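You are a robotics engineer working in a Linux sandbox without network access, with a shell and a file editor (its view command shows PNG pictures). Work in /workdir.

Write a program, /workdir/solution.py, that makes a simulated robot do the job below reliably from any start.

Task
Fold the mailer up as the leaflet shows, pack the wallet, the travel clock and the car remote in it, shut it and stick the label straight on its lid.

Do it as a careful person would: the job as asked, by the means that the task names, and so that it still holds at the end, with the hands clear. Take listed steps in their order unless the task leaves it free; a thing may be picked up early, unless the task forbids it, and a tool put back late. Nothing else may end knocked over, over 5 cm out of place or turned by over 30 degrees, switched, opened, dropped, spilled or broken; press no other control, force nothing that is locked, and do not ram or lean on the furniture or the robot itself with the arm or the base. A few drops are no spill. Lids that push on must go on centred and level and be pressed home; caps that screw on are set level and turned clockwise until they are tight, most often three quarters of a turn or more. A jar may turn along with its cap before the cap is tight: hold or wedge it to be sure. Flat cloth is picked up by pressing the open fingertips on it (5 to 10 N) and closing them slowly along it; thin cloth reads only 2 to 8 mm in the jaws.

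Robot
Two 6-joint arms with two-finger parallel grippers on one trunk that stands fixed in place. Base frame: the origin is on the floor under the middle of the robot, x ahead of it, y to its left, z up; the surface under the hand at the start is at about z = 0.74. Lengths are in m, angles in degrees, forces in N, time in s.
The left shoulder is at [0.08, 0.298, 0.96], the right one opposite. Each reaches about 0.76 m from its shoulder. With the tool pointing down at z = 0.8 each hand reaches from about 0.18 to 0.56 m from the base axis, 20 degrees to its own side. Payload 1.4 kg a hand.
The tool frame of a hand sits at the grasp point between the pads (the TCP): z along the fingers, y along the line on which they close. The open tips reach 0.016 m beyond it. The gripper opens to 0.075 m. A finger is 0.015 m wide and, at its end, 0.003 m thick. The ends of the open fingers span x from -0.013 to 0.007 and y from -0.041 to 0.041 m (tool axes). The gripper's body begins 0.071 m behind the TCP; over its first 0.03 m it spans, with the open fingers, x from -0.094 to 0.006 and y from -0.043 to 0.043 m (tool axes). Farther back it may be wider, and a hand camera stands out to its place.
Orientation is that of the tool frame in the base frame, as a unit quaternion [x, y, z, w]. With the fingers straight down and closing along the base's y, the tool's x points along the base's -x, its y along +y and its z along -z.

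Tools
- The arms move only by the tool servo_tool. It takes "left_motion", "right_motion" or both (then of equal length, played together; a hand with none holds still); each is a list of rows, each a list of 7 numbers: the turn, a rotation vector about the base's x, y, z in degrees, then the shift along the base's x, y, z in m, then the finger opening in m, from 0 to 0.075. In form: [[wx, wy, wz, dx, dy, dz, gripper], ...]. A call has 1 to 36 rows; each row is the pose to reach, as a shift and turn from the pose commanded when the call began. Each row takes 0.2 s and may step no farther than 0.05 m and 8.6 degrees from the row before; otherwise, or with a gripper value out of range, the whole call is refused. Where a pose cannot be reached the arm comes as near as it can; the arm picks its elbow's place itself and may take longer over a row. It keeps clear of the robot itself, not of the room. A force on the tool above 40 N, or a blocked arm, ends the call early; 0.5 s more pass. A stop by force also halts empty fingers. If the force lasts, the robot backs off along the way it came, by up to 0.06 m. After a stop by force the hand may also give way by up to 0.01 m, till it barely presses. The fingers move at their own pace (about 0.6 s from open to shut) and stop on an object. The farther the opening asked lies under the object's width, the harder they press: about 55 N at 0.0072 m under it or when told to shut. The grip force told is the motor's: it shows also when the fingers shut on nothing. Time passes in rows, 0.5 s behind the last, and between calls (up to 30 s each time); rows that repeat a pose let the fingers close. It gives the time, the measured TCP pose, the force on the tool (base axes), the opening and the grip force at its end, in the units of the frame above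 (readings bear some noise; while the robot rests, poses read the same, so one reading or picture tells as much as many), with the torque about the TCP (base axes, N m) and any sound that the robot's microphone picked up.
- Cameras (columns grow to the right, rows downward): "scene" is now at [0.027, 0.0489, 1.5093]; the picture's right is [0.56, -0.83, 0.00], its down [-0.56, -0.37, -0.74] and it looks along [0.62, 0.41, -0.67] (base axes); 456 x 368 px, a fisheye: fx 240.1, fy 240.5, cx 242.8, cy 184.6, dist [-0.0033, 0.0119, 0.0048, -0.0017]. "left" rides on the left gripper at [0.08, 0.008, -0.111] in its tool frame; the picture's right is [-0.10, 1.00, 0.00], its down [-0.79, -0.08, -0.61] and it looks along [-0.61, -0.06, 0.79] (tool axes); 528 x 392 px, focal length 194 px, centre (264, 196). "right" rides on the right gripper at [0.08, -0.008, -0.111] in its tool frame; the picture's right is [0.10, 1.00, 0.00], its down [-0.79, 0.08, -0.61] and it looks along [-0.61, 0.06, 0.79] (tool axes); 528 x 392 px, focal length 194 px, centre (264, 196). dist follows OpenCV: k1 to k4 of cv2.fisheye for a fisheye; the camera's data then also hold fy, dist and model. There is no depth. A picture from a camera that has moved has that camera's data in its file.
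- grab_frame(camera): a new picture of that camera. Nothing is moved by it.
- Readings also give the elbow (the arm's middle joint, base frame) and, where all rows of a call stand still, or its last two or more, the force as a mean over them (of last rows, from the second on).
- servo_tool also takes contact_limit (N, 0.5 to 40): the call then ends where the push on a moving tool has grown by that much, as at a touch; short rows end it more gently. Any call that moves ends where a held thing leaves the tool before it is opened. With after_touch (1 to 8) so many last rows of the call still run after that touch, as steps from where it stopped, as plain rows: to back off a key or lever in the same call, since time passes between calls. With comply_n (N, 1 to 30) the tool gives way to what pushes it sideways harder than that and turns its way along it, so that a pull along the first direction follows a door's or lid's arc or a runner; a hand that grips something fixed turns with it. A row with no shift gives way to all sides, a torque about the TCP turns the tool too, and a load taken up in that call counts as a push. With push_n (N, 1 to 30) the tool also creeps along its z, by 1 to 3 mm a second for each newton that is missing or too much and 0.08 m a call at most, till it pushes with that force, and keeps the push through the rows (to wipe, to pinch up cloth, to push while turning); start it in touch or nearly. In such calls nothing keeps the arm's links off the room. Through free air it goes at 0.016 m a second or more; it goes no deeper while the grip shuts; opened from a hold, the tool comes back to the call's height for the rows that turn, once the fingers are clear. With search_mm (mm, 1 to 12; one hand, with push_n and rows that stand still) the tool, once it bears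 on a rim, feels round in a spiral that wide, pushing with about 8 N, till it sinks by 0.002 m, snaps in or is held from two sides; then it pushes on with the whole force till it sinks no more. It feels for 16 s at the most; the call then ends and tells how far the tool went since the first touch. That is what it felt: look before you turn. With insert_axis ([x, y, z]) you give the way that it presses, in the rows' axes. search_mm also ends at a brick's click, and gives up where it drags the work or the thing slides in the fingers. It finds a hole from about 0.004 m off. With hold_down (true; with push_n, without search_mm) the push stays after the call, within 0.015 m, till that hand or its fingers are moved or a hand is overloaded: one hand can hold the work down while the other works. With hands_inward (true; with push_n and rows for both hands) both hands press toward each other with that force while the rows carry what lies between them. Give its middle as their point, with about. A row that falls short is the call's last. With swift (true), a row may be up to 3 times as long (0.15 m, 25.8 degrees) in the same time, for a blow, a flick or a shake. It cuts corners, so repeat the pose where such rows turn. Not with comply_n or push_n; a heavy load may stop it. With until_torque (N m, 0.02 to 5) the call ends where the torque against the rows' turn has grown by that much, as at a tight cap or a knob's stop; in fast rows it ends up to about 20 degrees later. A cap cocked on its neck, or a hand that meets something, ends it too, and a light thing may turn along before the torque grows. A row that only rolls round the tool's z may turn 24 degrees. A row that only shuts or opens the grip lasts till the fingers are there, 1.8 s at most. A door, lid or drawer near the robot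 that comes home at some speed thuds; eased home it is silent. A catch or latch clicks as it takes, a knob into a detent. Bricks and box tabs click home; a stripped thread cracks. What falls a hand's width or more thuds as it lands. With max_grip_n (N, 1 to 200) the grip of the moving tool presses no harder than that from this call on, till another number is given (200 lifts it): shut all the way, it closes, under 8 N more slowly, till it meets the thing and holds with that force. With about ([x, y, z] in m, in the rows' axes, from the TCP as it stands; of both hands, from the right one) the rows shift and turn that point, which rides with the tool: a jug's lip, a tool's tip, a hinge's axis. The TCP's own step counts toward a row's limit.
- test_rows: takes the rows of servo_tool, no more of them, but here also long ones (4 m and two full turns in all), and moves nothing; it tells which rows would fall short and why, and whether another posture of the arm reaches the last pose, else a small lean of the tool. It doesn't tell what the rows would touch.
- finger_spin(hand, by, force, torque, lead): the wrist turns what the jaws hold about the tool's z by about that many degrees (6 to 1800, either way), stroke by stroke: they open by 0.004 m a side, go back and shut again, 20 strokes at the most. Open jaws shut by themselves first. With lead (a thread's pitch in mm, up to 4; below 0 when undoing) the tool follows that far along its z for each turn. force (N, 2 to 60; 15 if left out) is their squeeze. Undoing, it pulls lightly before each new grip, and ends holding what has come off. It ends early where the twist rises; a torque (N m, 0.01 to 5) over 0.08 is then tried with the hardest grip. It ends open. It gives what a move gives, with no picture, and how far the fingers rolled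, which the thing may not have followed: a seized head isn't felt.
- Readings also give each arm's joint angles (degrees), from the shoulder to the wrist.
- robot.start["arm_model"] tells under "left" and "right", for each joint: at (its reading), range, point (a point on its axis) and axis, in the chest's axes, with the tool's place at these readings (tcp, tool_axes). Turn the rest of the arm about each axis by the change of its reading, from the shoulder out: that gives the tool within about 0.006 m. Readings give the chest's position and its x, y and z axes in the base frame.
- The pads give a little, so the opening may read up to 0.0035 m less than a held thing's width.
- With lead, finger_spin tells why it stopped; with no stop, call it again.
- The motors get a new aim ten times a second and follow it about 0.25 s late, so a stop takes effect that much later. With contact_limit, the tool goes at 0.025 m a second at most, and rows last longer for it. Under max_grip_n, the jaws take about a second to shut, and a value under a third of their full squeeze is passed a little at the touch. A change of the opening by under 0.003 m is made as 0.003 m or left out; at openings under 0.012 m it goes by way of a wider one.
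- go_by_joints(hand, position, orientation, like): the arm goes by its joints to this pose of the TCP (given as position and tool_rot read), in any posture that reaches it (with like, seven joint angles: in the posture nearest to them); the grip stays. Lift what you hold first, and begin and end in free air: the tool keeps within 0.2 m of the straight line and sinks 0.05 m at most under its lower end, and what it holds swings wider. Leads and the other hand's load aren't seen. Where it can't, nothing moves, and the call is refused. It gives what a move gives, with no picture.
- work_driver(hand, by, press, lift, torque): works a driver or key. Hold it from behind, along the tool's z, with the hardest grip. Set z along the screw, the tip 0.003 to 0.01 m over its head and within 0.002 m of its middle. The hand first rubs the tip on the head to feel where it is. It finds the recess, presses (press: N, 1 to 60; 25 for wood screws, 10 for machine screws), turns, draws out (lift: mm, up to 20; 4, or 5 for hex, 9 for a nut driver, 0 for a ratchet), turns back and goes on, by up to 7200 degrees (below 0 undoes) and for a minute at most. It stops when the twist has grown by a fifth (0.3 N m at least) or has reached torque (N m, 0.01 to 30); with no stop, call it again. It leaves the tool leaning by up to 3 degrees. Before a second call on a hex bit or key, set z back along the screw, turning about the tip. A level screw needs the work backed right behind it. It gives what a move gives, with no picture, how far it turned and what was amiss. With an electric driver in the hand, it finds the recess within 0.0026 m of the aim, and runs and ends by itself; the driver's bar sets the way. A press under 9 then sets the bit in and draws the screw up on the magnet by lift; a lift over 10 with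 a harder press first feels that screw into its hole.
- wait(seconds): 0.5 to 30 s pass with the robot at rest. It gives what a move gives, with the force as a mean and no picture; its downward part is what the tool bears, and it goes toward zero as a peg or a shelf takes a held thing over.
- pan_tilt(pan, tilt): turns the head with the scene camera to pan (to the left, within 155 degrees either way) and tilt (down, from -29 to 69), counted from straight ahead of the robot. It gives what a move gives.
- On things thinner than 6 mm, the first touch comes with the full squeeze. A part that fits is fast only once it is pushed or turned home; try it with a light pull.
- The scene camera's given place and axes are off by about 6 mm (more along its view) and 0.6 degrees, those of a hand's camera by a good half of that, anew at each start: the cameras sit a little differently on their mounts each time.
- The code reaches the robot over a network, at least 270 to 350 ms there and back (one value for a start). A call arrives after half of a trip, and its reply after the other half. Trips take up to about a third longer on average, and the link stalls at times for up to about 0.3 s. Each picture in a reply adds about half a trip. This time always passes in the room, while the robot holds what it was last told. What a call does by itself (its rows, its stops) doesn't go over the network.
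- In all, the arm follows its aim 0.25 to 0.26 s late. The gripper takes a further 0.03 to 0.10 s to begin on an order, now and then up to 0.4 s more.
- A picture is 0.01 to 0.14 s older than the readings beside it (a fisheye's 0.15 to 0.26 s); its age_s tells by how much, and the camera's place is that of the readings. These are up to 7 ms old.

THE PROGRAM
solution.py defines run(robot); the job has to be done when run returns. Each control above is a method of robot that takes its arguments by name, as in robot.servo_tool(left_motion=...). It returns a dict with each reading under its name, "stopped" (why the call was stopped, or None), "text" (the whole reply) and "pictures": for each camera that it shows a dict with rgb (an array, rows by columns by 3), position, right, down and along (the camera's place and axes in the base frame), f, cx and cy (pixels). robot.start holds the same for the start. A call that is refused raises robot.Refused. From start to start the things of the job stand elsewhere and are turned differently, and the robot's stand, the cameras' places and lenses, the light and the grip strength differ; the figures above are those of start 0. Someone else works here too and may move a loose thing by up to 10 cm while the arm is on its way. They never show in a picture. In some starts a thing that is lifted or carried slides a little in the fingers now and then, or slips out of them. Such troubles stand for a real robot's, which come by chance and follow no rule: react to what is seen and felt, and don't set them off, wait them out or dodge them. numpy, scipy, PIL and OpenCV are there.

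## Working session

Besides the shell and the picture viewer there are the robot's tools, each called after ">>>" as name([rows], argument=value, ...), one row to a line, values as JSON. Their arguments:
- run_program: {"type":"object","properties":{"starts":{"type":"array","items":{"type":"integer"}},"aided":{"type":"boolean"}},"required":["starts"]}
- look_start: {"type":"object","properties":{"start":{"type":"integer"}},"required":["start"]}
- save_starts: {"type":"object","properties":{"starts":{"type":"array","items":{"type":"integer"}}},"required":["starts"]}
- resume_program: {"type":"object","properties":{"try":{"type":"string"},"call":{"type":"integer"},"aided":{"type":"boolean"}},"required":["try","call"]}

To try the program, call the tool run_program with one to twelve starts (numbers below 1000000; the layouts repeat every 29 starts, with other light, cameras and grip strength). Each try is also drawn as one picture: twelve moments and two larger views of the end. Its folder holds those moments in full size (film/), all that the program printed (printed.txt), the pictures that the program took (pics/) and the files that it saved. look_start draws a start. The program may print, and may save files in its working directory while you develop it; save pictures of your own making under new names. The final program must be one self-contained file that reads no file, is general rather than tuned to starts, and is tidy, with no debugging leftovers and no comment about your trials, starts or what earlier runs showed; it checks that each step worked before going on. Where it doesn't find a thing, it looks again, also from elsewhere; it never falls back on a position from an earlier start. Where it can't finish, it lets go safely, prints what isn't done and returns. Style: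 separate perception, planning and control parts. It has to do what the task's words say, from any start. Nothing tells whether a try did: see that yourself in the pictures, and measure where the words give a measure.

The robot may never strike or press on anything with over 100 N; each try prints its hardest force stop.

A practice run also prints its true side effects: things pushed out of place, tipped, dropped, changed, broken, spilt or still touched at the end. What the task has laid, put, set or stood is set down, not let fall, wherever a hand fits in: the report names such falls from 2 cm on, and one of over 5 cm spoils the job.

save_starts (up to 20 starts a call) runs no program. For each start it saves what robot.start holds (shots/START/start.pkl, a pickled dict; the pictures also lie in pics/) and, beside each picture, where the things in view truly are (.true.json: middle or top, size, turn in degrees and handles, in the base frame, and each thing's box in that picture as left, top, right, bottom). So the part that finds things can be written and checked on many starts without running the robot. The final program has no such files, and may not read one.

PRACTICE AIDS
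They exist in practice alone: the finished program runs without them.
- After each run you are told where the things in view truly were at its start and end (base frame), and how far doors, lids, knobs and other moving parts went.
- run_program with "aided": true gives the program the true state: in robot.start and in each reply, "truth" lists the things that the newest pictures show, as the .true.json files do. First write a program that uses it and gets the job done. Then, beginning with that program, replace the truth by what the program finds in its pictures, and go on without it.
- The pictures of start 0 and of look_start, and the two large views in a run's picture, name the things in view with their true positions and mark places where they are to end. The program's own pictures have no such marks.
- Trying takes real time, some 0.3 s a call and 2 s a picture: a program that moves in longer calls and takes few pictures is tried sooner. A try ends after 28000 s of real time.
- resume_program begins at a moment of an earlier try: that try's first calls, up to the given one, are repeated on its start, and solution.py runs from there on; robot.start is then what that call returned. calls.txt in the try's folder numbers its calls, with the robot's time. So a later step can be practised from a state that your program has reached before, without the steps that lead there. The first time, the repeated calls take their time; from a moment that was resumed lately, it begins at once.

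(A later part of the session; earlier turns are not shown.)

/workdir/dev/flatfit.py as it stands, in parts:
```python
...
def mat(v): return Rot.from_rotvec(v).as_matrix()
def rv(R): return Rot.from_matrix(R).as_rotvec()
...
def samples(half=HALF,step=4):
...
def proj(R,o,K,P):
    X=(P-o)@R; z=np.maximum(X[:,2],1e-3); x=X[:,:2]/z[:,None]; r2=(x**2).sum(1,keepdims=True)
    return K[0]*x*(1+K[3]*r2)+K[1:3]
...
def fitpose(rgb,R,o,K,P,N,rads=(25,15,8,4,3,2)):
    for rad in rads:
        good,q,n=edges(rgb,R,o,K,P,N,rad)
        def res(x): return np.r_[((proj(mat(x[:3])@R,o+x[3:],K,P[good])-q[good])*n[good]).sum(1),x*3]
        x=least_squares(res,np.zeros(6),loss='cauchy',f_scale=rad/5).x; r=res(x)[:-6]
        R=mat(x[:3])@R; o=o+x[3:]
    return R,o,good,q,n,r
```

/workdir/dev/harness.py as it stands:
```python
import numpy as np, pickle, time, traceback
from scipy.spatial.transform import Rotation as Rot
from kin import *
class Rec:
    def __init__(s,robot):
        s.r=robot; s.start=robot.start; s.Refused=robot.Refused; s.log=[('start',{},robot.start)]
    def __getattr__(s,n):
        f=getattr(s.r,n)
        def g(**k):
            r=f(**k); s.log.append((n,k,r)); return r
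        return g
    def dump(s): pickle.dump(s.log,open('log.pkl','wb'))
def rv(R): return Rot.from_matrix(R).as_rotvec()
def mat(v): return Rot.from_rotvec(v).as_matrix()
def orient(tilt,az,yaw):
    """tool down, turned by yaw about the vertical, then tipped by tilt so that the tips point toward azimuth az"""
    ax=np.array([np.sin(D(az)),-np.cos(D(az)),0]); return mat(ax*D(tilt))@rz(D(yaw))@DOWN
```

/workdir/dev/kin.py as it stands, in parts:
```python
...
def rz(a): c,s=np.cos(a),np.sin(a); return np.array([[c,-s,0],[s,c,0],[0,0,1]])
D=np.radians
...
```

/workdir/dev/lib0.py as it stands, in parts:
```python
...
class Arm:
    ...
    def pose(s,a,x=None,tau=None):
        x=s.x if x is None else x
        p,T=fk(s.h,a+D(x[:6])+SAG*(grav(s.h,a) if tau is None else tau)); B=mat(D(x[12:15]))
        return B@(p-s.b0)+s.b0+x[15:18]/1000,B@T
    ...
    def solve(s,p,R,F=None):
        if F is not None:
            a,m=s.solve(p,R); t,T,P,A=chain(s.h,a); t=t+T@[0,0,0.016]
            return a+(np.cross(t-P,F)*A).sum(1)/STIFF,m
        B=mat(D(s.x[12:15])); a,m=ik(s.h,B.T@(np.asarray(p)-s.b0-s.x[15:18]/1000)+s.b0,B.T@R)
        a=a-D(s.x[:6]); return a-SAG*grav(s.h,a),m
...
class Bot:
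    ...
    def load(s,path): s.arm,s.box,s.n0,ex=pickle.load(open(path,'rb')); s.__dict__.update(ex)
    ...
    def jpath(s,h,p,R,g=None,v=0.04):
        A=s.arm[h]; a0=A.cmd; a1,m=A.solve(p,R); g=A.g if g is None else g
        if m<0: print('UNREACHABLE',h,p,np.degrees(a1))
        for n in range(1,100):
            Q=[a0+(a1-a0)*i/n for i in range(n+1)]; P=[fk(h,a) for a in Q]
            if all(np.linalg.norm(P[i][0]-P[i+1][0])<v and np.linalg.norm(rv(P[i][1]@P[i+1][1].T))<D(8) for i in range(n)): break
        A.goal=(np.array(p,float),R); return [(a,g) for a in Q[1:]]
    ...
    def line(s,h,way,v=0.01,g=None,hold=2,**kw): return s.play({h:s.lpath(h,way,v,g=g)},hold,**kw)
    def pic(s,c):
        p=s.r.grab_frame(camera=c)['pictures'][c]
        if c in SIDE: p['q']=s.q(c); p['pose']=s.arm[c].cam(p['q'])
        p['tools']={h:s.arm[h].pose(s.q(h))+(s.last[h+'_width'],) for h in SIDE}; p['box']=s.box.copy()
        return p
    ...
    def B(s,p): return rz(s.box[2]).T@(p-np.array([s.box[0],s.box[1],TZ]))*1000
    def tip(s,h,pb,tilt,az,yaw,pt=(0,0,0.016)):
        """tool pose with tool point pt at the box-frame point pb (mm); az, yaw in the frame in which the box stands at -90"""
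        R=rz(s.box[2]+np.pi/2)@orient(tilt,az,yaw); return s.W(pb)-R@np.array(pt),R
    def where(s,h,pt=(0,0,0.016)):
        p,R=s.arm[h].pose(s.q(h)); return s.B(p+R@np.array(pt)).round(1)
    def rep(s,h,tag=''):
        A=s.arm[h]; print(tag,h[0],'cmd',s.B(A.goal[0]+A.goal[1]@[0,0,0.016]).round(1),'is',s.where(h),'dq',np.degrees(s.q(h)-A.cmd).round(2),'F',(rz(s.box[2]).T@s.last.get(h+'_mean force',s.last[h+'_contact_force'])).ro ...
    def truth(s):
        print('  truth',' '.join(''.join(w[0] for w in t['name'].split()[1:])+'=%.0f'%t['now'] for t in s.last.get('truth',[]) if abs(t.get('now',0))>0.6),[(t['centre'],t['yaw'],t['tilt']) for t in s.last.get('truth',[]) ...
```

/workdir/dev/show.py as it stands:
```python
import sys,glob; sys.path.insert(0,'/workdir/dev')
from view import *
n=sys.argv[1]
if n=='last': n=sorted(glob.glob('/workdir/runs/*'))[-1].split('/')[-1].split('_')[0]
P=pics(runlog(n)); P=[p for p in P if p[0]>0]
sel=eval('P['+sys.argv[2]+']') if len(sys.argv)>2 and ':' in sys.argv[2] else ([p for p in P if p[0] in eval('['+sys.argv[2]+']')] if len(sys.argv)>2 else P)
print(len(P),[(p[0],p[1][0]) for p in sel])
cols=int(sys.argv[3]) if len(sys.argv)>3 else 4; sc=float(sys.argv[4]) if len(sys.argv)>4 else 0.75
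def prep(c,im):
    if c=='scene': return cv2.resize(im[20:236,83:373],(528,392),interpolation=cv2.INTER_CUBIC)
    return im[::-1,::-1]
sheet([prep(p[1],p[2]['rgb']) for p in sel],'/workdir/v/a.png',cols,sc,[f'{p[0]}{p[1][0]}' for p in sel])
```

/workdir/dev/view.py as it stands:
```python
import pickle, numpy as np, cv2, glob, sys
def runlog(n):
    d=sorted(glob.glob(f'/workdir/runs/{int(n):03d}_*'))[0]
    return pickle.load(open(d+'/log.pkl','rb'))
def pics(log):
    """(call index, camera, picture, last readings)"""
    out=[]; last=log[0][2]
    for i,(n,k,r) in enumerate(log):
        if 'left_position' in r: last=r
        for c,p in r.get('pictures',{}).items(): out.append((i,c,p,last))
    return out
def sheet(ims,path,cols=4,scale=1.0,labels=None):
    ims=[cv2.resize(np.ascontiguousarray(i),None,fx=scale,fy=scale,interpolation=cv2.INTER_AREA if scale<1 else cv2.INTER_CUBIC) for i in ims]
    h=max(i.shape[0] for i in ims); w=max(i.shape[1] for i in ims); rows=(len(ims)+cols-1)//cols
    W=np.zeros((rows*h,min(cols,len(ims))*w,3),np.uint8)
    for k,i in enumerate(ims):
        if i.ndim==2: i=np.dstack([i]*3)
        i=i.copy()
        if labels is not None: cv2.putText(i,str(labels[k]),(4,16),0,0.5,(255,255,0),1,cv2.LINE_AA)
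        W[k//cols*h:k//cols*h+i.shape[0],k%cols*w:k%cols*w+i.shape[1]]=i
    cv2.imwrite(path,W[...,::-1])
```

```bash
cd /workdir; cat > dev/lib1.py <<'EOF'
"""experiment library, with friction feed-forward"""
from lib0 import *
import lib0
LAG=D([0.15,0.28,0.24,0.17,0.22,0.2])
class Bot(lib0.Bot):
    verbose=False
    def play(s,paths,hold=1,**kw):
        out={}
        for h,v in paths.items():
            A=s.arm[h]; des=getattr(A,'des',A.cmd); sg=getattr(A,'sg',np.zeros(6)); o=[]
            for it in v:
                a,g=it[:2]; a0=it[2] if len(it)>2 else a
                sg=np.clip(sg+(a0-des)/D(0.08),-1,1); des=a0; o.append((a+sg*LAG,g))
            A.des,A.sg=des,sg; out[h]=o
        return super().play(out,hold,**kw)
    def lpath(s,h,way,v=0.01,w=6,g=None):
        A=s.arm[h]; out=[]; g=A.g if g is None else g
        for wp in way:
            p,R=wp[:2]; g=wp[2] if len(wp)>2 and wp[2] is not None else g; F0=getattr(A,'F',np.zeros(3)); F=np.array(wp[3],float) if len(wp)>3 else np.zeros(3); A.F=F
            p0,R0=A.goal; p=np.array(p,float); d=rv(R@R0.T); n=max(1,int(np.ceil(max(np.linalg.norm(p-p0)/v,np.linalg.norm(d)/D(w),np.linalg.norm(F-F0)/2.5)-1e-6)))
            for i in range(1,n+1):
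                pi,Ri=p0+(p-p0)*i/n,mat(d*i/n)@R0
                a,m=A.solve(pi,Ri,F0+(F-F0)*i/n); out.append((a,g,A.solve(pi,Ri)[0]))
                if m<0: print('UNREACHABLE',h,p,np.degrees(a))
            A.goal=(p,R)
        return out
    def Fb(s,f): return rz(s.box[2])@np.array(f,float)
    def rep(s,h,tag=''):
        A=s.arm[h]; print(tag,h[0],'cmd',s.B(A.goal[0]+A.goal[1]@[0,0,0.016]).round(1),'is',s.where(h),'F',(rz(s.box[2]).T@s.last.get(h+'_mean force',s.last[h+'_contact_force'])).round(1),'w',s.last[h+'_width'],s.last.get('sound',''))
    def ang(s):
        return {''.join(w[0] for w in t['name'].split()[1:]):t['now'] for t in s.last.get('truth',[]) if 'now' in t}
EOF
cat > solution.py <<'EOF'
import sys; sys.path.insert(0,'/workdir/dev')
from lib1 import *
def run(robot):
    b=Bot(robot); b.load('/workdir/runs/005_start11/cal.pkl'); h='right'; l='left'
    try:
        b.play({l:b.jpath(l,*b.tip(l,[-60,10,60],35,-90,0),0), h:b.jpath(h,*b.tip(h,[70,-130,90],22,0,90),0)},2)
        b.line(l,[b.tip(l,[-60,10,3],35,-90,0),b.tip(l,[-60,10,3],35,-90,0)+(0,[0,0,-12])]); b.rep(l)
        T=lambda y,z,t=22,F=(0,0,0): b.tip(h,[70,y,z],t,0,90)+(0,b.Fb(F))
        b.line(h,[T(-130,10),T(-130,2)],0.008); b.rep(h)
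        b.line(h,[T(-130,1,F=(0,0,-1))],0.008); b.rep(h)
        b.line(h,[T(-126,1,F=(0,1,-1))],0.002); b.rep(h)
        b.line(h,[T(-122,1,F=(0,2,-1)),T(-122,1,F=(0,5,0))],0.002); b.rep(h); b.pic(h); b.truth()
        b.line(h,[T(-122,6,F=(0,5,1))],0.002); b.rep(h); b.pic(h); b.truth()
        b.line(h,[T(-121,14,F=(0,5,1))],0.002); b.rep(h); b.pic(h); b.truth()
        b.line(h,[T(-117,26,F=(0,4,2))],0.003); b.rep(h); b.pic(h); b.truth()
        b.line(h,[T(-117,16,F=(0,0,0))],0.003); b.rep(h); b.pic(h); b.truth()
        def arc(a,r): return T(-49-r*np.cos(D(a)),1.5+r*np.sin(D(a)),min(22+a*0.5,45))
        for A in (45,70,90,110,130):
            b.line(h,[arc(a,58) for a in np.linspace(10,A,8)],0.006); b.rep(h); b.pic(h); b.truth()
            b.line(h,[arc(a,58) for a in np.linspace(A,10,8)],0.006); b.last=b.r.wait(seconds=1); b.truth()
            if A in (90,130): b.last=b.r.wait(seconds=20); b.truth()
        b.pic('scene')
    finally: b.r.dump()
EOF
```

```text
(no output)
```

>>> resume_program(try="005_start11", call=25, aided=true)

```text
start 11: the program ran to its end; ended at 183 s after 38 calls; force stops 0; side effects: post box is still touched; picture: runs/012_start11/film.png
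truly, at the start (base frame, m): mailer middle [0.388, 0.004, 0.741], turned -81.0 degrees; wallet middle [0.401, 0.49, 0.748], turned 153.0 degrees; mailer inside top [0.392, 0.005, 0.743], turned -81.0 degrees; travel clock middle [0.325, 0.33, 0.748], turned 50.0 degrees; car remote middle [0.535, -0.195, 0.748], turned 34.0 degrees; label middle [0.376, -0.354, 0.815], turned -106.0 degrees; mailer left inner wall middle [0.355, 0.213, 0.741], turned to -0.0 degrees (shut 90.0, open 0.0); mailer left wall top middle [0.361, 0.175, 0.741], turned to -0.0 degrees (shut 90.0, open 0.0); mailer left outer wall middle [0.367, 0.137, 0.741], turned to -0.0 degrees (shut 90.0, open 0.0); label feeder middle [0.422, -0.367, 0.777], turned -106.0 degrees; mailer left back ear middle [0.451, 0.133, 0.741], turned to 0.0 degrees (shut 90.0, open 0.0); mailer left front ear middle [0.288, 0.107, 0.741], turned to -0.0 degrees (shut 90.0, open 0.0); mailer left lid wing middle [0.534, 0.142, 0.741], turned to 0.0 degrees (shut 90.0, open 0.0); mailer back wall middle [0.471, 0.018, 0.741], turned to -0.0 degrees (shut 90.0, open 0.0); mailer front wall middle [0.305, -0.009, 0.741], turned to 0.0 degrees (shut 90.0, open 0.0); mailer lid middle [0.553, 0.031, 0.741], turned to -0.0 degrees (shut 90.0, open 0.0)
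truly, at the end (base frame, m): mailer middle [0.389, 0.004, 0.741], turned -81.0 degrees; wallet middle [0.401, 0.49, 0.748], turned 153.0 degrees; mailer inside top [0.393, 0.005, 0.743], turned -81.0 degrees; travel clock middle [0.325, 0.33, 0.748], turned 50.0 degrees; car remote middle [0.535, -0.195, 0.748], turned 34.0 degrees; mailer right front ear middle [0.326, -0.124, 0.742], turned to 0.0 degrees (shut 90.0, open 0.0); mailer left outer wall middle [0.367, 0.137, 0.741], turned to 0.0 degrees (shut 90.0, open 0.0); mailer front wall middle [0.306, -0.009, 0.742], turned to 0.0 degrees (shut 90.0, open 0.0); mailer left back ear middle [0.452, 0.133, 0.742], turned to 0.0 degrees (shut 90.0, open 0.0); mailer left front ear middle [0.288, 0.106, 0.742], turned to 0.0 degrees (shut 90.0, open 0.0); mailer left wall top middle [0.361, 0.175, 0.741], turned to -0.0 degrees (shut 90.0, open 0.0); mailer back wall middle [0.472, 0.018, 0.741], turned to 0.0 degrees (shut 90.0, open 0.0); mailer right outer wall middle [0.41, -0.128, 0.741], turned to -0.0 degrees (shut 90.0, open 0.0); mailer left inner wall middle [0.355, 0.212, 0.741], turned to 0.0 degrees (shut 90.0, open 0.0); mailer left lid wing middle [0.535, 0.143, 0.741], turned to 0.0 degrees (shut 90.0, open 0.0); mailer lid middle [0.554, 0.032, 0.741], turned to -0.0 degrees (shut 90.0, open 0.0)
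truly, parts that move: mailer left inner wall turns from 90 (shut) to 0 (open) degrees: -0 at the start, -0 to -0 on the way, 0 at the end; mailer left wall top turns from 90 (shut) to 0 (open) degrees: -0 at the start, -0 to -0 on the way, -0 at the end; mailer left outer wall turns from 90 (shut) to 0 (open) degrees: -0 at the start, -0 to -0 on the way, 0 at the end; mailer left back ear turns from 90 (shut) to 0 (open) degrees: 0 at the start, 0 to 0 on the way, 0 at the end; mailer left front ear turns from 90 (shut) to 0 (open) degrees: -0 at the start, -0 to -0 on the way, 0 at the end; mailer left lid wing turns from 90 (shut) to 0 (open) degrees: 0 at the start, 0 to 0 on the way, 0 at the end; mailer back wall turns from 90 (shut) to 0 (open) degrees: -0 at the start, -0 to -0 on the way, 0 at the end; mailer front wall turns from 90 (shut) to 0 (open) degrees: 0 at the start, 0 to 0 on the way, 0 at the end
 l cmd [-60.  10.   3.] is [-61.3   7.9   1.2] F [-1.1 -0.2 13.8] w 0.0 
 r cmd [  70. -130.    2.] is [  70.9 -131.3    2. ] F [-0.1  0.4  1.1] w 0.0 
 r cmd [  70. -130.    1.] is [  70.2 -132.5    0.8] F [ 1.2 -0.7  3. ] w 0.0 
 r cmd [  70. -126.    1.] is [  70.7 -124.7    0.9] F [ 0.8 -2.1  1.5] w 0.0 
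 r cmd [  70. -122.    1.] is [  69.  -104.9    9.5] F [ 0.1 -0.2 -0.4] w 0.0 
  truth  [([0.389, 0.005, 0.741], -81.0, 0)]
 r cmd [  70. -122.    6.] is [  68.2 -102.2   18. ] F [ 0.1  0.  -1.4] w 0.0 
  truth  [([0.389, 0.005, 0.741], -81.0, 0)]
 r cmd [  70. -121.   14.] is [  68.2 -101.6   26.7] F [-0.5 -0.3 -1.6] w 0.0 
  truth  [([0.389, 0.005, 0.741], -81.0, 0)]
 r cmd [  70. -117.   26.] is [ 68.3 -98.2  39.7] F [-0.8 -0.2 -1.8] w 0.0 
  truth  [([0.389, 0.005, 0.741], -81.0, 0)]
 r cmd [  70. -117.   16.] is [  72.  -117.2   16. ] F [ 0.5 -0.5  1.7] w 0.0 
  truth  [([0.389, 0.005, 0.741], -81.0, 0)]
 r cmd [ 70.  -90.   42.5] is [ 71.2 -91.   42.4] F [-0.1  0.9  1.6] w 0.0 
  truth  [([0.389, 0.005, 0.741], -81.0, 0)]
  truth  [([0.389, 0.005, 0.741], -81.0, 0)]
 r cmd [ 70.  -68.8  56. ] is [ 70.6 -68.9  55.1] F [-0.3 -0.9 -1.1] w 0.0 
  truth  [([0.389, 0.005, 0.741], -81.0, 0)]
  truth  [([0.389, 0.005, 0.741], -81.0, 0)]
 r cmd [ 70.  -49.   59.5] is [ 70.5 -47.1  60.2] F [ 0.6 -1.2  1. ] w 0.0 
  truth  [([0.389, 0.005, 0.741], -81.0, 0)]
  truth  [([0.389, 0.005, 0.741], -81.0, 0)]
  truth  [([0.389, 0.004, 0.741], -81.0, 0)]
 r cmd [ 70.  -29.2  56. ] is [ 69.7 -28.9  57.1] F [ 0.8 -1.6  1.3] w 0.0 
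  truth  [([0.389, 0.004, 0.741], -81.0, 0)]
  truth  [([0.389, 0.004, 0.741], -81.0, 0)]
 r cmd [ 70.  -11.7  45.9] is [ 70.3 -12.1  45.8] F [ 0.5 -1.2  1.3] w 0.0 
  truth  [([0.389, 0.004, 0.741], -81.0, 0)]
  truth  [([0.389, 0.004, 0.741], -81.0, 0)]
  truth  [([0.389, 0.004, 0.741], -81.0, 0)]
```

```bash
cd /workdir; python3 dev/show.py last "0:12" 4 0.75
```

```text
11 [(7, 'r'), (9, 'r'), (11, 'r'), (13, 'r'), (15, 'r'), (17, 'r'), (21, 'r'), (25, 'r'), (30, 'r'), (34, 'r'), (38, 's')]
```

View /workdir/v/a.png

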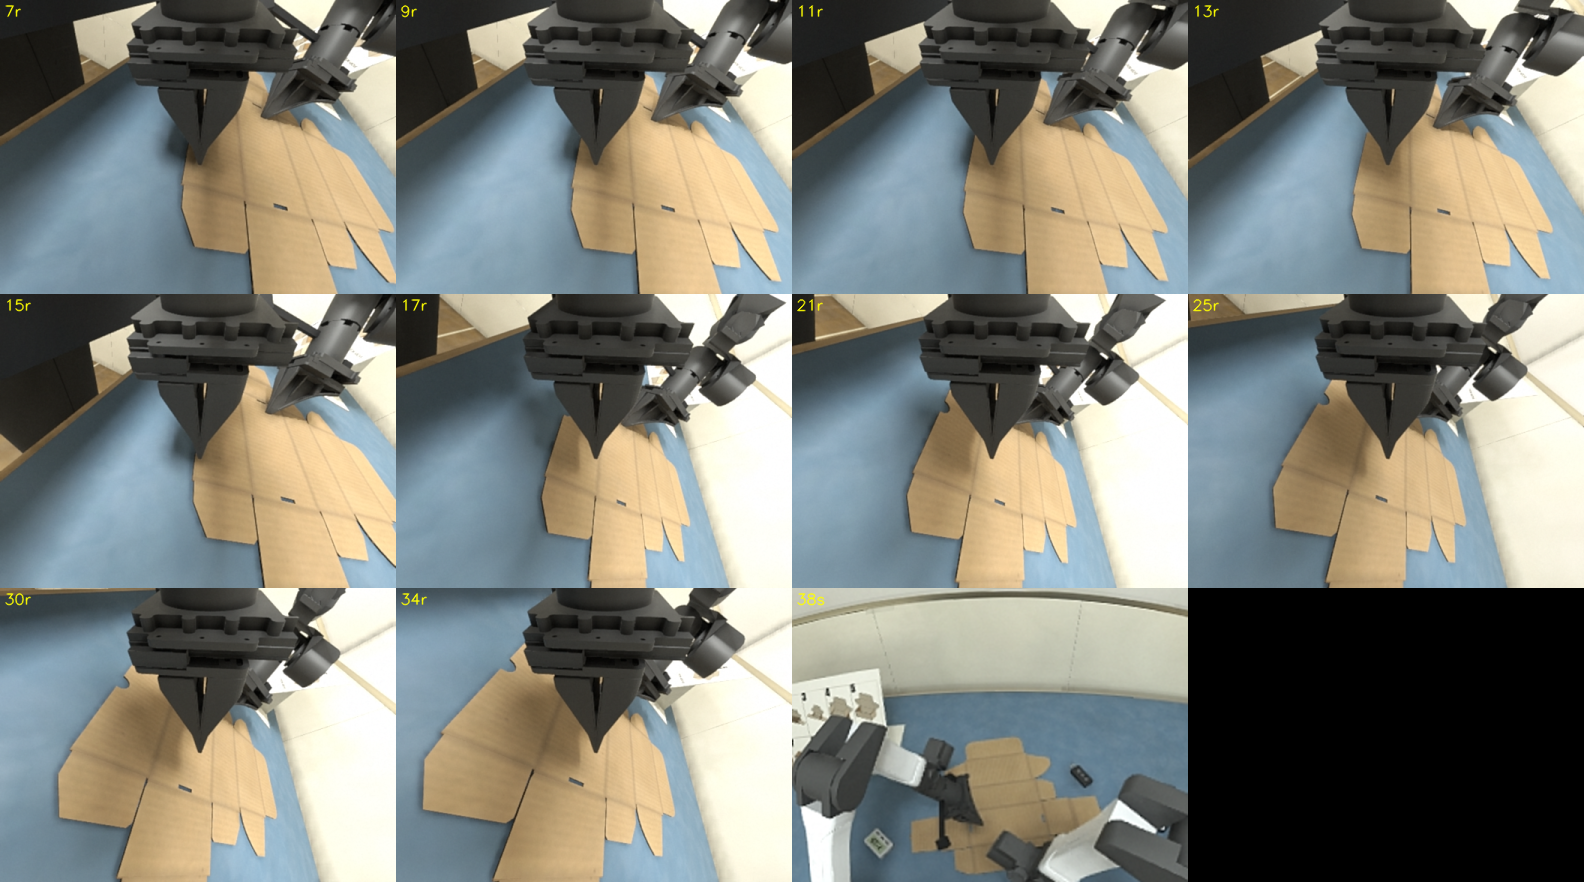

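```bash
cd /workdir; cat > solution.py <<'EOF'
import sys; sys.path.insert(0,'/workdir/dev')
from lib1 import *
def run(robot):
    b=Bot(robot); b.load('/workdir/runs/005_start11/cal.pkl'); h='right'; l='left'
    try:
        b.play({l:b.jpath(l,*b.tip(l,[-60,10,60],35,-90,0),0), h:b.jpath(h,*b.tip(h,[70,-130,90],22,0,90),0)},2)
        b.line(l,[b.tip(l,[-60,10,3],35,-90,0),b.tip(l,[-60,10,3],35,-90,0)+(0,[0,0,-15])]); b.rep(l)
        T=lambda y,z,t=22,F=(0,0,0): b.tip(h,[70,y,z],t,0,90)+(0,b.Fb(F))
        b.line(h,[T(-128,10),T(-128,1),T(-128,1,F=(0,0,-1.5))],0.008); b.rep(h)
        for y,F in ((-126,(0,1.5,-1.5)),(-124,(0,2,-1.5)),(-123,(0,3,-1.5)),(-123,(0,4,-1.5)),(-123,(0,6,-1.5))):
            b.line(h,[T(y,1,F=F)],0.002); b.rep(h)
        b.pic(h); b.truth()
        for z in (3,5,8,12,16):
            b.line(h,[T(-123,z,F=(0,6,-0.5))],0.001); b.rep(h); b.pic(h); b.truth()
        b.pic('scene')
    finally: b.r.dump()
EOF
```

```text
(no output)
```

>>> resume_program(try="005_start11", call=25, aided=true)

```text
start 11: the program ran to its end; ended at 89 s after 20 calls; force stops 0; side effects: post box is still touched; picture: runs/013_start11/film.png
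truly, at the start (base frame, m): mailer middle [0.388, 0.004, 0.741], turned -81.0 degrees; wallet middle [0.401, 0.49, 0.748], turned 153.0 degrees; mailer inside top [0.392, 0.005, 0.743], turned -81.0 degrees; travel clock middle [0.325, 0.33, 0.748], turned 50.0 degrees; car remote middle [0.535, -0.195, 0.748], turned 34.0 degrees; label middle [0.376, -0.354, 0.815], turned -106.0 degrees; mailer left inner wall middle [0.355, 0.213, 0.741], turned to -0.0 degrees (shut 90.0, open 0.0); mailer left wall top middle [0.361, 0.175, 0.741], turned to -0.0 degrees (shut 90.0, open 0.0); mailer left outer wall middle [0.367, 0.137, 0.741], turned to -0.0 degrees (shut 90.0, open 0.0); label feeder middle [0.422, -0.367, 0.777], turned -106.0 degrees; mailer left back ear middle [0.451, 0.133, 0.741], turned to 0.0 degrees (shut 90.0, open 0.0); mailer left front ear middle [0.288, 0.107, 0.741], turned to -0.0 degrees (shut 90.0, open 0.0); mailer left lid wing middle [0.534, 0.142, 0.741], turned to 0.0 degrees (shut 90.0, open 0.0); mailer back wall middle [0.471, 0.018, 0.741], turned to -0.0 degrees (shut 90.0, open 0.0); mailer front wall middle [0.305, -0.009, 0.741], turned to 0.0 degrees (shut 90.0, open 0.0); mailer lid middle [0.553, 0.031, 0.741], turned to -0.0 degrees (shut 90.0, open 0.0)
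truly, at the end (base frame, m): mailer middle [0.389, 0.005, 0.741], turned -80.0 degrees; wallet middle [0.401, 0.49, 0.748], turned 153.0 degrees; mailer inside top [0.393, 0.005, 0.743], turned -80.0 degrees; travel clock middle [0.325, 0.33, 0.748], turned 50.0 degrees; car remote middle [0.535, -0.195, 0.748], turned 34.0 degrees; mailer left outer wall middle [0.367, 0.137, 0.742], turned to 0.0 degrees (shut 90.0, open 0.0); mailer right front ear middle [0.327, -0.124, 0.742], turned to 0.0 degrees (shut 90.0, open 0.0); mailer front wall middle [0.306, -0.01, 0.742], turned to 0.0 degrees (shut 90.0, open 0.0); mailer left back ear middle [0.452, 0.133, 0.742], turned to 0.0 degrees (shut 90.0, open 0.0); mailer left front ear middle [0.288, 0.106, 0.742], turned to 0.0 degrees (shut 90.0, open 0.0); mailer left wall top middle [0.36, 0.175, 0.742], turned to -0.0 degrees (shut 90.0, open 0.0); mailer back wall middle [0.473, 0.019, 0.741], turned to 0.0 degrees (shut 90.0, open 0.0); mailer right outer wall middle [0.412, -0.128, 0.741], turned to -0.0 degrees (shut 90.0, open 0.0); mailer left inner wall middle [0.354, 0.212, 0.742], turned to -0.0 degrees (shut 90.0, open 0.0); mailer left lid wing middle [0.534, 0.144, 0.742], turned to 0.0 degrees (shut 90.0, open 0.0); mailer lid middle [0.554, 0.033, 0.741], turned to -0.0 degrees (shut 90.0, open 0.0)
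truly, parts that move: mailer left inner wall turns from 90 (shut) to 0 (open) degrees: -0 at the start, -0 to -0 on the way, -0 at the end; mailer left wall top turns from 90 (shut) to 0 (open) degrees: -0 at the start, -0 to -0 on the way, -0 at the end; mailer left outer wall turns from 90 (shut) to 0 (open) degrees: -0 at the start, -0 to -0 on the way, 0 at the end; mailer left back ear turns from 90 (shut) to 0 (open) degrees: 0 at the start, 0 to 0 on the way, 0 at the end; mailer left front ear turns from 90 (shut) to 0 (open) degrees: -0 at the start, -0 to -0 on the way, 0 at the end; mailer left lid wing turns from 90 (shut) to 0 (open) degrees: 0 at the start, 0 to 0 on the way, 0 at the end; mailer back wall turns from 90 (shut) to 0 (open) degrees: -0 at the start, -0 to -0 on the way, 0 at the end; mailer front wall turns from 90 (shut) to 0 (open) degrees: 0 at the start, 0 to 0 on the way, 0 at the end
 l cmd [-60.  10.   3.] is [-60.9   7.2   0.7] F [-1.9 -0.9 17.6] w 0.0 
 r cmd [  70. -128.    1.] is [  71.3 -129.     0.9] F [ 0.5 -0.9  4.7] w 0.0 
 r cmd [  70. -126.    1.] is [  70.1 -124.3    1.1] F [ 0.5 -2.   1.9] w 0.0 
 r cmd [  70. -124.    1.] is [  68.6 -119.9    2.1] F [ 0.4 -1.2  1.3] w 0.0 
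 r cmd [  70. -123.    1.] is [  70.3 -119.6    1.7] F [ 0.4 -0.8  0.3] w 0.0 
 r cmd [  70. -123.    1.] is [  71.7 -119.4    1.7] F [-0.1 -2.2 -0.2] w 0.0 
 r cmd [  70. -123.    1.] is [  71.9 -109.     6.7] F [-0.  -1.4 -0.8] w 0.0 
  truth  [([0.389, 0.005, 0.741], -80.0, 0)]
 r cmd [  70. -123.    3.] is [  68.  -102.8   14. ] F [-0.9  0.1 -1.6] w 0.0 
  truth  [([0.389, 0.005, 0.741], -80.0, 0)]
 r cmd [  70. -123.    5.] is [  67.9 -102.7   17.3] F [-1.   0.5 -1.2] w 0.0 
  truth  [([0.389, 0.005, 0.741], -80.0, 0)]
 r cmd [  70. -123.    8.] is [  67.4 -102.8   19.9] F [-1.1  1.2 -1.5] w 0.0 
  truth  [([0.389, 0.005, 0.741], -80.0, 0)]
 r cmd [  70. -123.   12.] is [  68.9 -103.5   22.7] F [-0.4  0.2 -1.8] w 0.0 
  truth  [([0.389, 0.005, 0.741], -80.0, 0)]
 r cmd [  70. -123.   16.] is [  68.2 -102.3   27.9] F [-1.2  0.8 -0.7] w 0.0 
  truth  [([0.389, 0.005, 0.741], -80.0, 0)]
```

```bash
cd /workdir; cat > solution.py <<'EOF'
import sys; sys.path.insert(0,'/workdir/dev')
from lib1 import *
def run(robot):
    b=Bot(robot); b.load('/workdir/runs/005_start11/cal.pkl'); h='right'; l='left'
    try:
        G=0.075; PT=(0,-G/2,0.016)
        H=lambda z,F=(0,0,0): b.tip(l,[25,25,z],40,-90,0)+(0,b.Fb(F))
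        T=lambda y,z,t=12,F=(0,0,0): b.tip(h,[45,y,z],t,0,90,PT)+(G,b.Fb(F))
        print(T(0,0)[1])
        b.play({l:b.jpath(l,*H(60)[:3]), h:b.jpath(h,*T(-130,90)[:3])},2)
        b.line(l,[H(3),H(3,[0,0,-15])]); b.rep(l)
        def rep(): b.rep(h); print('     tip',b.where(h,PT))
        b.line(h,[T(-128,10),T(-128,1),T(-128,1,F=(0,0,-1.5))],0.008); rep(); b.pic(h)
        for y,F in ((-126,(0,1.5,-1.5)),(-124,(0,2,-1.5)),(-122,(0,3,-1.5)),(-121,(0,4,-1.5)),(-121,(0,6,-1.5))):
            b.line(h,[T(y,1,F=F)],0.002); rep()
        b.pic(h); b.truth()
        for z in (3,5,8,12,16):
            b.line(h,[T(-121,z,F=(0,6,-0.5))],0.001); rep(); b.pic(h); b.truth()
        b.pic('scene')
    finally: b.r.dump()
EOF
python3 - <<'EOF'
import sys; sys.path.insert(0,'/workdir/dev')
from lib1 import *
print(orient(12,0,90))
EOF
```

```text
[[-0.    -0.978  0.208]
 [-1.     0.     0.   ]
 [-0.    -0.208 -0.978]]
```

```bash
cd /workdir; sed -i 's/PT=(0,-G\/2,0.016)/PT=(0,G\/2,0.016)/; /print(T(0,0)/d' solution.py
```

```text
(no output)
```

>>> resume_program(try="005_start11", call=25, aided=true)

```text
start 11: the program ran to its end; ended at 90 s after 21 calls; force stops 0; side effects: post box is still touched; picture: runs/014_start11/film.png
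truly, at the start (base frame, m): mailer middle [0.388, 0.004, 0.741], turned -81.0 degrees; wallet middle [0.401, 0.49, 0.748], turned 153.0 degrees; mailer inside top [0.392, 0.005, 0.743], turned -81.0 degrees; travel clock middle [0.325, 0.33, 0.748], turned 50.0 degrees; car remote middle [0.535, -0.195, 0.748], turned 34.0 degrees; label middle [0.376, -0.354, 0.815], turned -106.0 degrees; mailer left inner wall middle [0.355, 0.213, 0.741], turned to -0.0 degrees (shut 90.0, open 0.0); mailer left wall top middle [0.361, 0.175, 0.741], turned to -0.0 degrees (shut 90.0, open 0.0); mailer left outer wall middle [0.367, 0.137, 0.741], turned to -0.0 degrees (shut 90.0, open 0.0); label feeder middle [0.422, -0.367, 0.777], turned -106.0 degrees; mailer left back ear middle [0.451, 0.133, 0.741], turned to 0.0 degrees (shut 90.0, open 0.0); mailer left front ear middle [0.288, 0.107, 0.741], turned to -0.0 degrees (shut 90.0, open 0.0); mailer left lid wing middle [0.534, 0.142, 0.741], turned to 0.0 degrees (shut 90.0, open 0.0); mailer back wall middle [0.471, 0.018, 0.741], turned to -0.0 degrees (shut 90.0, open 0.0); mailer front wall middle [0.305, -0.009, 0.741], turned to 0.0 degrees (shut 90.0, open 0.0); mailer lid middle [0.553, 0.031, 0.741], turned to -0.0 degrees (shut 90.0, open 0.0)
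truly, at the end (base frame, m): mailer middle [0.388, 0.004, 0.741], turned -81.0 degrees; wallet middle [0.401, 0.49, 0.748], turned 153.0 degrees; travel clock middle [0.325, 0.33, 0.748], turned 50.0 degrees; car remote middle [0.535, -0.195, 0.748], turned 34.0 degrees; mailer back wall middle [0.472, 0.018, 0.741], turned to 0.0 degrees (shut 90.0, open 0.0); mailer front wall middle [0.305, -0.009, 0.741], turned to -0.0 degrees (shut 90.0, open 0.0); mailer right front ear middle [0.324, -0.124, 0.741], turned to 0.0 degrees (shut 90.0, open 0.0); mailer right outer wall middle [0.409, -0.128, 0.742], turned to 0.0 degrees (shut 90.0, open 0.0); mailer right back ear middle [0.488, -0.098, 0.741], turned to 0.0 degrees (shut 90.0, open 0.0); mailer left back ear middle [0.452, 0.132, 0.741], turned to 0.0 degrees (shut 90.0, open 0.0); mailer lid middle [0.553, 0.031, 0.741], turned to -0.0 degrees (shut 90.0, open 0.0); mailer left outer wall middle [0.367, 0.137, 0.742], turned to 0.0 degrees (shut 90.0, open 0.0); mailer left front ear middle [0.288, 0.106, 0.742], turned to -0.0 degrees (shut 90.0, open 0.0); mailer right lid wing middle [0.57, -0.081, 0.741], turned to 0.0 degrees (shut 90.0, open 0.0); mailer left wall top middle [0.361, 0.175, 0.742], turned to -0.0 degrees (shut 90.0, open 0.0); mailer left lid wing middle [0.535, 0.142, 0.741], turned to -0.0 degrees (shut 90.0, open 0.0)
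truly, parts that move: mailer left inner wall turns from 90 (shut) to 0 (open) degrees: -0 at the start, -0 to -0 on the way, -0 at the end; mailer left wall top turns from 90 (shut) to 0 (open) degrees: -0 at the start, -0 to -0 on the way, -0 at the end; mailer left outer wall turns from 90 (shut) to 0 (open) degrees: -0 at the start, -0 to -0 on the way, 0 at the end; mailer left back ear turns from 90 (shut) to 0 (open) degrees: 0 at the start, 0 to 0 on the way, 0 at the end; mailer left front ear turns from 90 (shut) to 0 (open) degrees: -0 at the start, -0 to -0 on the way, -0 at the end; mailer left lid wing turns from 90 (shut) to 0 (open) degrees: 0 at the start, 0 to 0 on the way, -0 at the end; mailer back wall turns from 90 (shut) to 0 (open) degrees: -0 at the start, -0 to -0 on the way, 0 at the end; mailer front wall turns from 90 (shut) to 0 (open) degrees: 0 at the start, 0 to 0.1 on the way, -0 at the end
 l cmd [25. 25.  3.] is [24.2 21.5 -0.1] F [-3.1 -2.3 17.8] w 0.0 
 r cmd [ 45.  -91.3   8.8] is [ 45.8 -92.9   8.6] F [-0.3  0.2  4.4] w 0.0749 
     tip [  46.  -129.6    1. ]
 r cmd [ 45.  -89.3   8.8] is [ 45.2 -87.6   9.1] F [ 1.3 -2.   0.4] w 0.075 
     tip [  45.2 -124.2    1.2]
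 r cmd [ 45.  -87.3   8.8] is [ 44.5 -83.5  10. ] F [ 0.6 -1.5  0.9] w 0.075 
     tip [  44.6 -120.1    1.8]
 r cmd [ 45.  -85.3   8.8] is [ 46.  -81.3  10.1] F [ 1.4 -2.7  0.1] w 0.075 
     tip [  46.3 -117.8    1.8]
 r cmd [ 45.  -84.3   8.8] is [ 49.  -81.2  10.6] F [ 1.1 -2.9 -0.2] w 0.075 
     tip [  49.3 -117.8    2.6]
 r cmd [ 45.  -84.3   8.8] is [ 52.4 -80.5  10.9] F [ 0.1 -4.  -0.1] w 0.075 
     tip [  52.6 -117.2    3.1]
  truth  [([0.388, 0.004, 0.741], -81.0, 0)]
 r cmd [ 45.  -84.3  10.8] is [ 46.5 -59.7  22.9] F [-1.8  1.2 -1.4] w 0.075 
     tip [ 46.5 -95.7  12.2]
  truth  [([0.388, 0.004, 0.741], -81.0, 0)]
 r cmd [ 45.  -84.3  12.8] is [ 45.6 -59.8  24.5] F [-0.8  0.9 -1.5] w 0.075 
     tip [ 45.7 -95.7  13.7]
  truth  [([0.388, 0.004, 0.741], -81.0, 0)]
 r cmd [ 45.  -84.3  15.8] is [ 45.3 -60.2  27.8] F [-0.5  0.8 -1.3] w 0.075 
     tip [ 45.4 -96.1  17. ]
  truth  [([0.388, 0.004, 0.741], -81.0, 0)]
 r cmd [ 45.  -84.3  19.8] is [ 46.  -61.   30.9] F [-0.5  0.9 -1.2] w 0.075 
     tip [ 46.2 -96.9  20.1]
  truth  [([0.388, 0.004, 0.741], -81.0, 0)]
 r cmd [ 45.  -84.3  23.8] is [ 46.6 -61.2  33.8] F [-0.3  0.4 -0.7] w 0.075 
     tip [ 46.7 -97.2  23. ]
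  truth  [([0.388, 0.004, 0.741], -81.0, 0)]
```

```bash
cd /workdir; python3 dev/show.py last "0:12" 4 0.75
```

```text
8 [(4, 'r'), (10, 'r'), (12, 'r'), (14, 'r'), (16, 'r'), (18, 'r'), (20, 'r'), (21, 's')]
```

View /workdir/v/a.png

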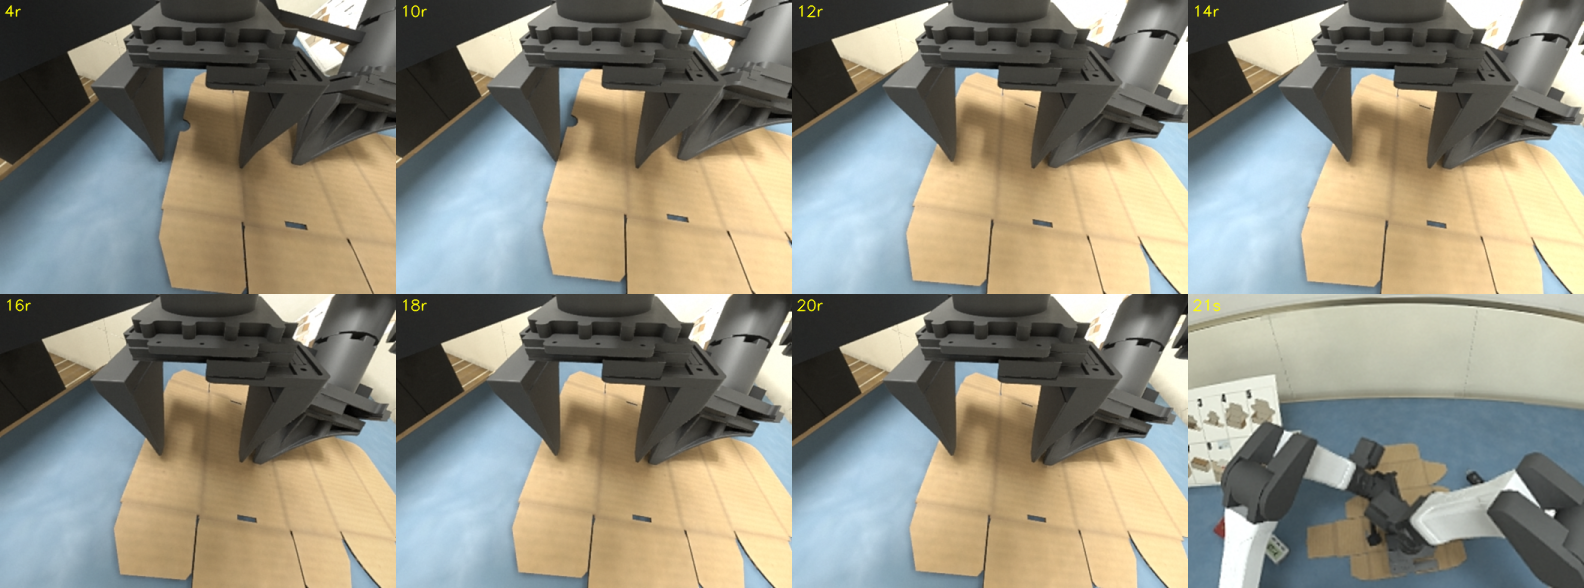

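```bash
cd /workdir; cat > dev/t4.py <<'EOF'
import sys; sys.path.insert(0,'/workdir/dev')
from lib1 import *; from view import *
arm,box,_,_=pickle.load(open('/workdir/runs/005_start11/cal.pkl','rb'))
L=runlog(sys.argv[1]); P,N=ff.samples(); PT=np.array(eval(sys.argv[2]))
M=rz(box[2]); c=np.array([box[0],box[1],TZ]); ims=[]
for i,h,p,last in pics(L):
    if i==0 or h=='scene': continue
    Rc,o=p['pose']; Rc0,o0=M.T@Rc,M.T@(o-c)
    R1,o1,good,q,n,r=ff.fitpose(p['rgb'],Rc0,o0,K,P,N,(12,8,4,3,2))
    tp,T=arm[h].pose(p['q']); tip=M.T@(tp+T@PT-c); tc=Rc0.T@(tip-o0)
    print(i,'read',(tip*1000).round(1),'seen',((o1+R1@tc)*1000).round(1),np.degrees(rv(R1@Rc0.T)).round(2),good.sum(),r.std().round(2))
    u=ff.proj(Rc0,o0,K,tip[None])[0]; x,y=int(u[0]),int(u[1]); ims.append(p['rgb'][y-30:y+30,x-40:x+40][::-1,::-1])
sheet(ims[:4],'/workdir/v/a.png',4,5)
EOF
python3 dev/t4.py 14 "(0,0.0375,0.016)"; python3 dev/t4.py 13 "(0,0,0.016)";python3 dev/t4.py 14 "(0,0.0375,0.016)" >/dev/null
```

```text
4 read [  46.  -129.6    1. ] seen [  48.  -130.8    0.5] [-0.04 -0.27 -0.12] 78 0.19
10 read [  52.6 -117.2    3.1] seen [  52.8 -119.9    2.3] [-0.2  -0.24  0.03] 74 0.13
12 read [ 46.5 -95.7  12.2] seen [ 47.5 -97.7  10.7] [-0.1  -0.12  0.06] 103 0.16
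14 read [ 45.7 -95.7  13.7] seen [ 46.8 -97.   12.6] [-0.08 -0.06 -0.1 ] 101 0.21
16 read [ 45.4 -96.1  17. ] seen [ 46.9 -97.1  15.9] [-0.05 -0.06 -0.14] 106 0.17
18 read [ 46.2 -96.9  20.1] seen [ 47.6 -97.9  19.2] [-0.08 -0.11 -0.1 ] 106 0.14
20 read [ 46.7 -97.2  23. ] seen [ 48.  -98.3  22.3] [-0.09 -0.11 -0.08] 112 0.16
9 read [  71.9 -109.     6.7] seen [  72.  -112.8    5.9] [-0.09 -0.04 -0.59] 176 0.16
11 read [  68.  -102.8   14. ] seen [  67.8 -106.6   13.1] [-0.12 -0.02 -0.55] 197 0.14
13 read [  67.9 -102.7   17.3] seen [  68.2 -106.1   16.4] [-0.07 -0.04 -0.63] 197 0.14
15 read [  67.4 -102.8   19.9] seen [  68.2 -106.2   18.8] [-0.11 -0.09 -0.66] 197 0.15
17 read [  68.9 -103.5   22.7] seen [  69.2 -106.8   21.7] [-0.05  0.   -0.63] 199 0.15
19 read [  68.2 -102.3   27.9] seen [  68.5 -105.6   27.3] [-0.06  0.   -0.62] 199 0.12
```

View /workdir/v/a.png

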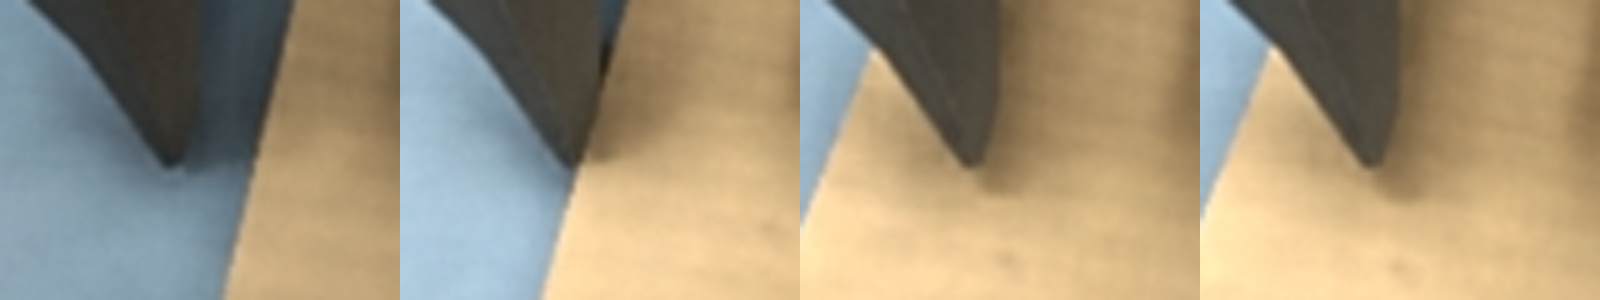

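```bash
cd /workdir; cat > solution.py <<'EOF'
import sys; sys.path.insert(0,'/workdir/dev')
from lib1 import *
def run(robot):
    b=Bot(robot); b.load('/workdir/runs/005_start11/cal.pkl'); h='right'; l='left'
    try:
        G=0.075; PT=(0,G/2,0.016)
        H=lambda z,F=(0,0,0): b.tip(l,[25,25,z],40,-90,0)+(0,b.Fb(F))
        T=lambda y,z,t=12,F=(0,0,0): b.tip(h,[45,y,z],t,0,90,PT)+(G,b.Fb(F))
        b.play({l:b.jpath(l,*H(60)[:3]), h:b.jpath(h,*T(-130,90)[:3])},2)
        b.line(l,[H(3),H(3,[0,0,-20])]); b.rep(l)
        def rep(): print('  tip',b.where(h,PT),(rz(b.box[2]).T@b.last[h+'_contact_force']).round(1),{k:v for k,v in b.ang().items() if abs(v)>0.2})
        for t,fy,fz,v in ((5,8,-4,0.008),(12,8,-4,0.003),(25,8,-4,0.008)):
            print(t,fy,fz,v)
            b.line(h,[T(-130,30,t),T(-126,10,t),T(-126,1,t),T(-126,1,t,F=(0,0,-1.5))],0.008); rep()
            b.line(h,[T(-122,0,t,F=(0,2,-1.5)),T(-120,0,t,F=(0,4,-3))],0.002); rep()
            b.line(h,[T(-120,0,t,F=(0,fy,fz))],0.002); b.pic(h); rep()
            b.line(h,[T(-120,0,t,F=(0,fy,0)),T(-120,16,t,F=(0,fy*0.7,0))],v); b.pic(h); rep()
            b.line(h,[T(-122,30,t)],0.01); rep()
        b.pic('scene')
    finally: b.r.dump()
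EOF
```

```text
(no output)
```

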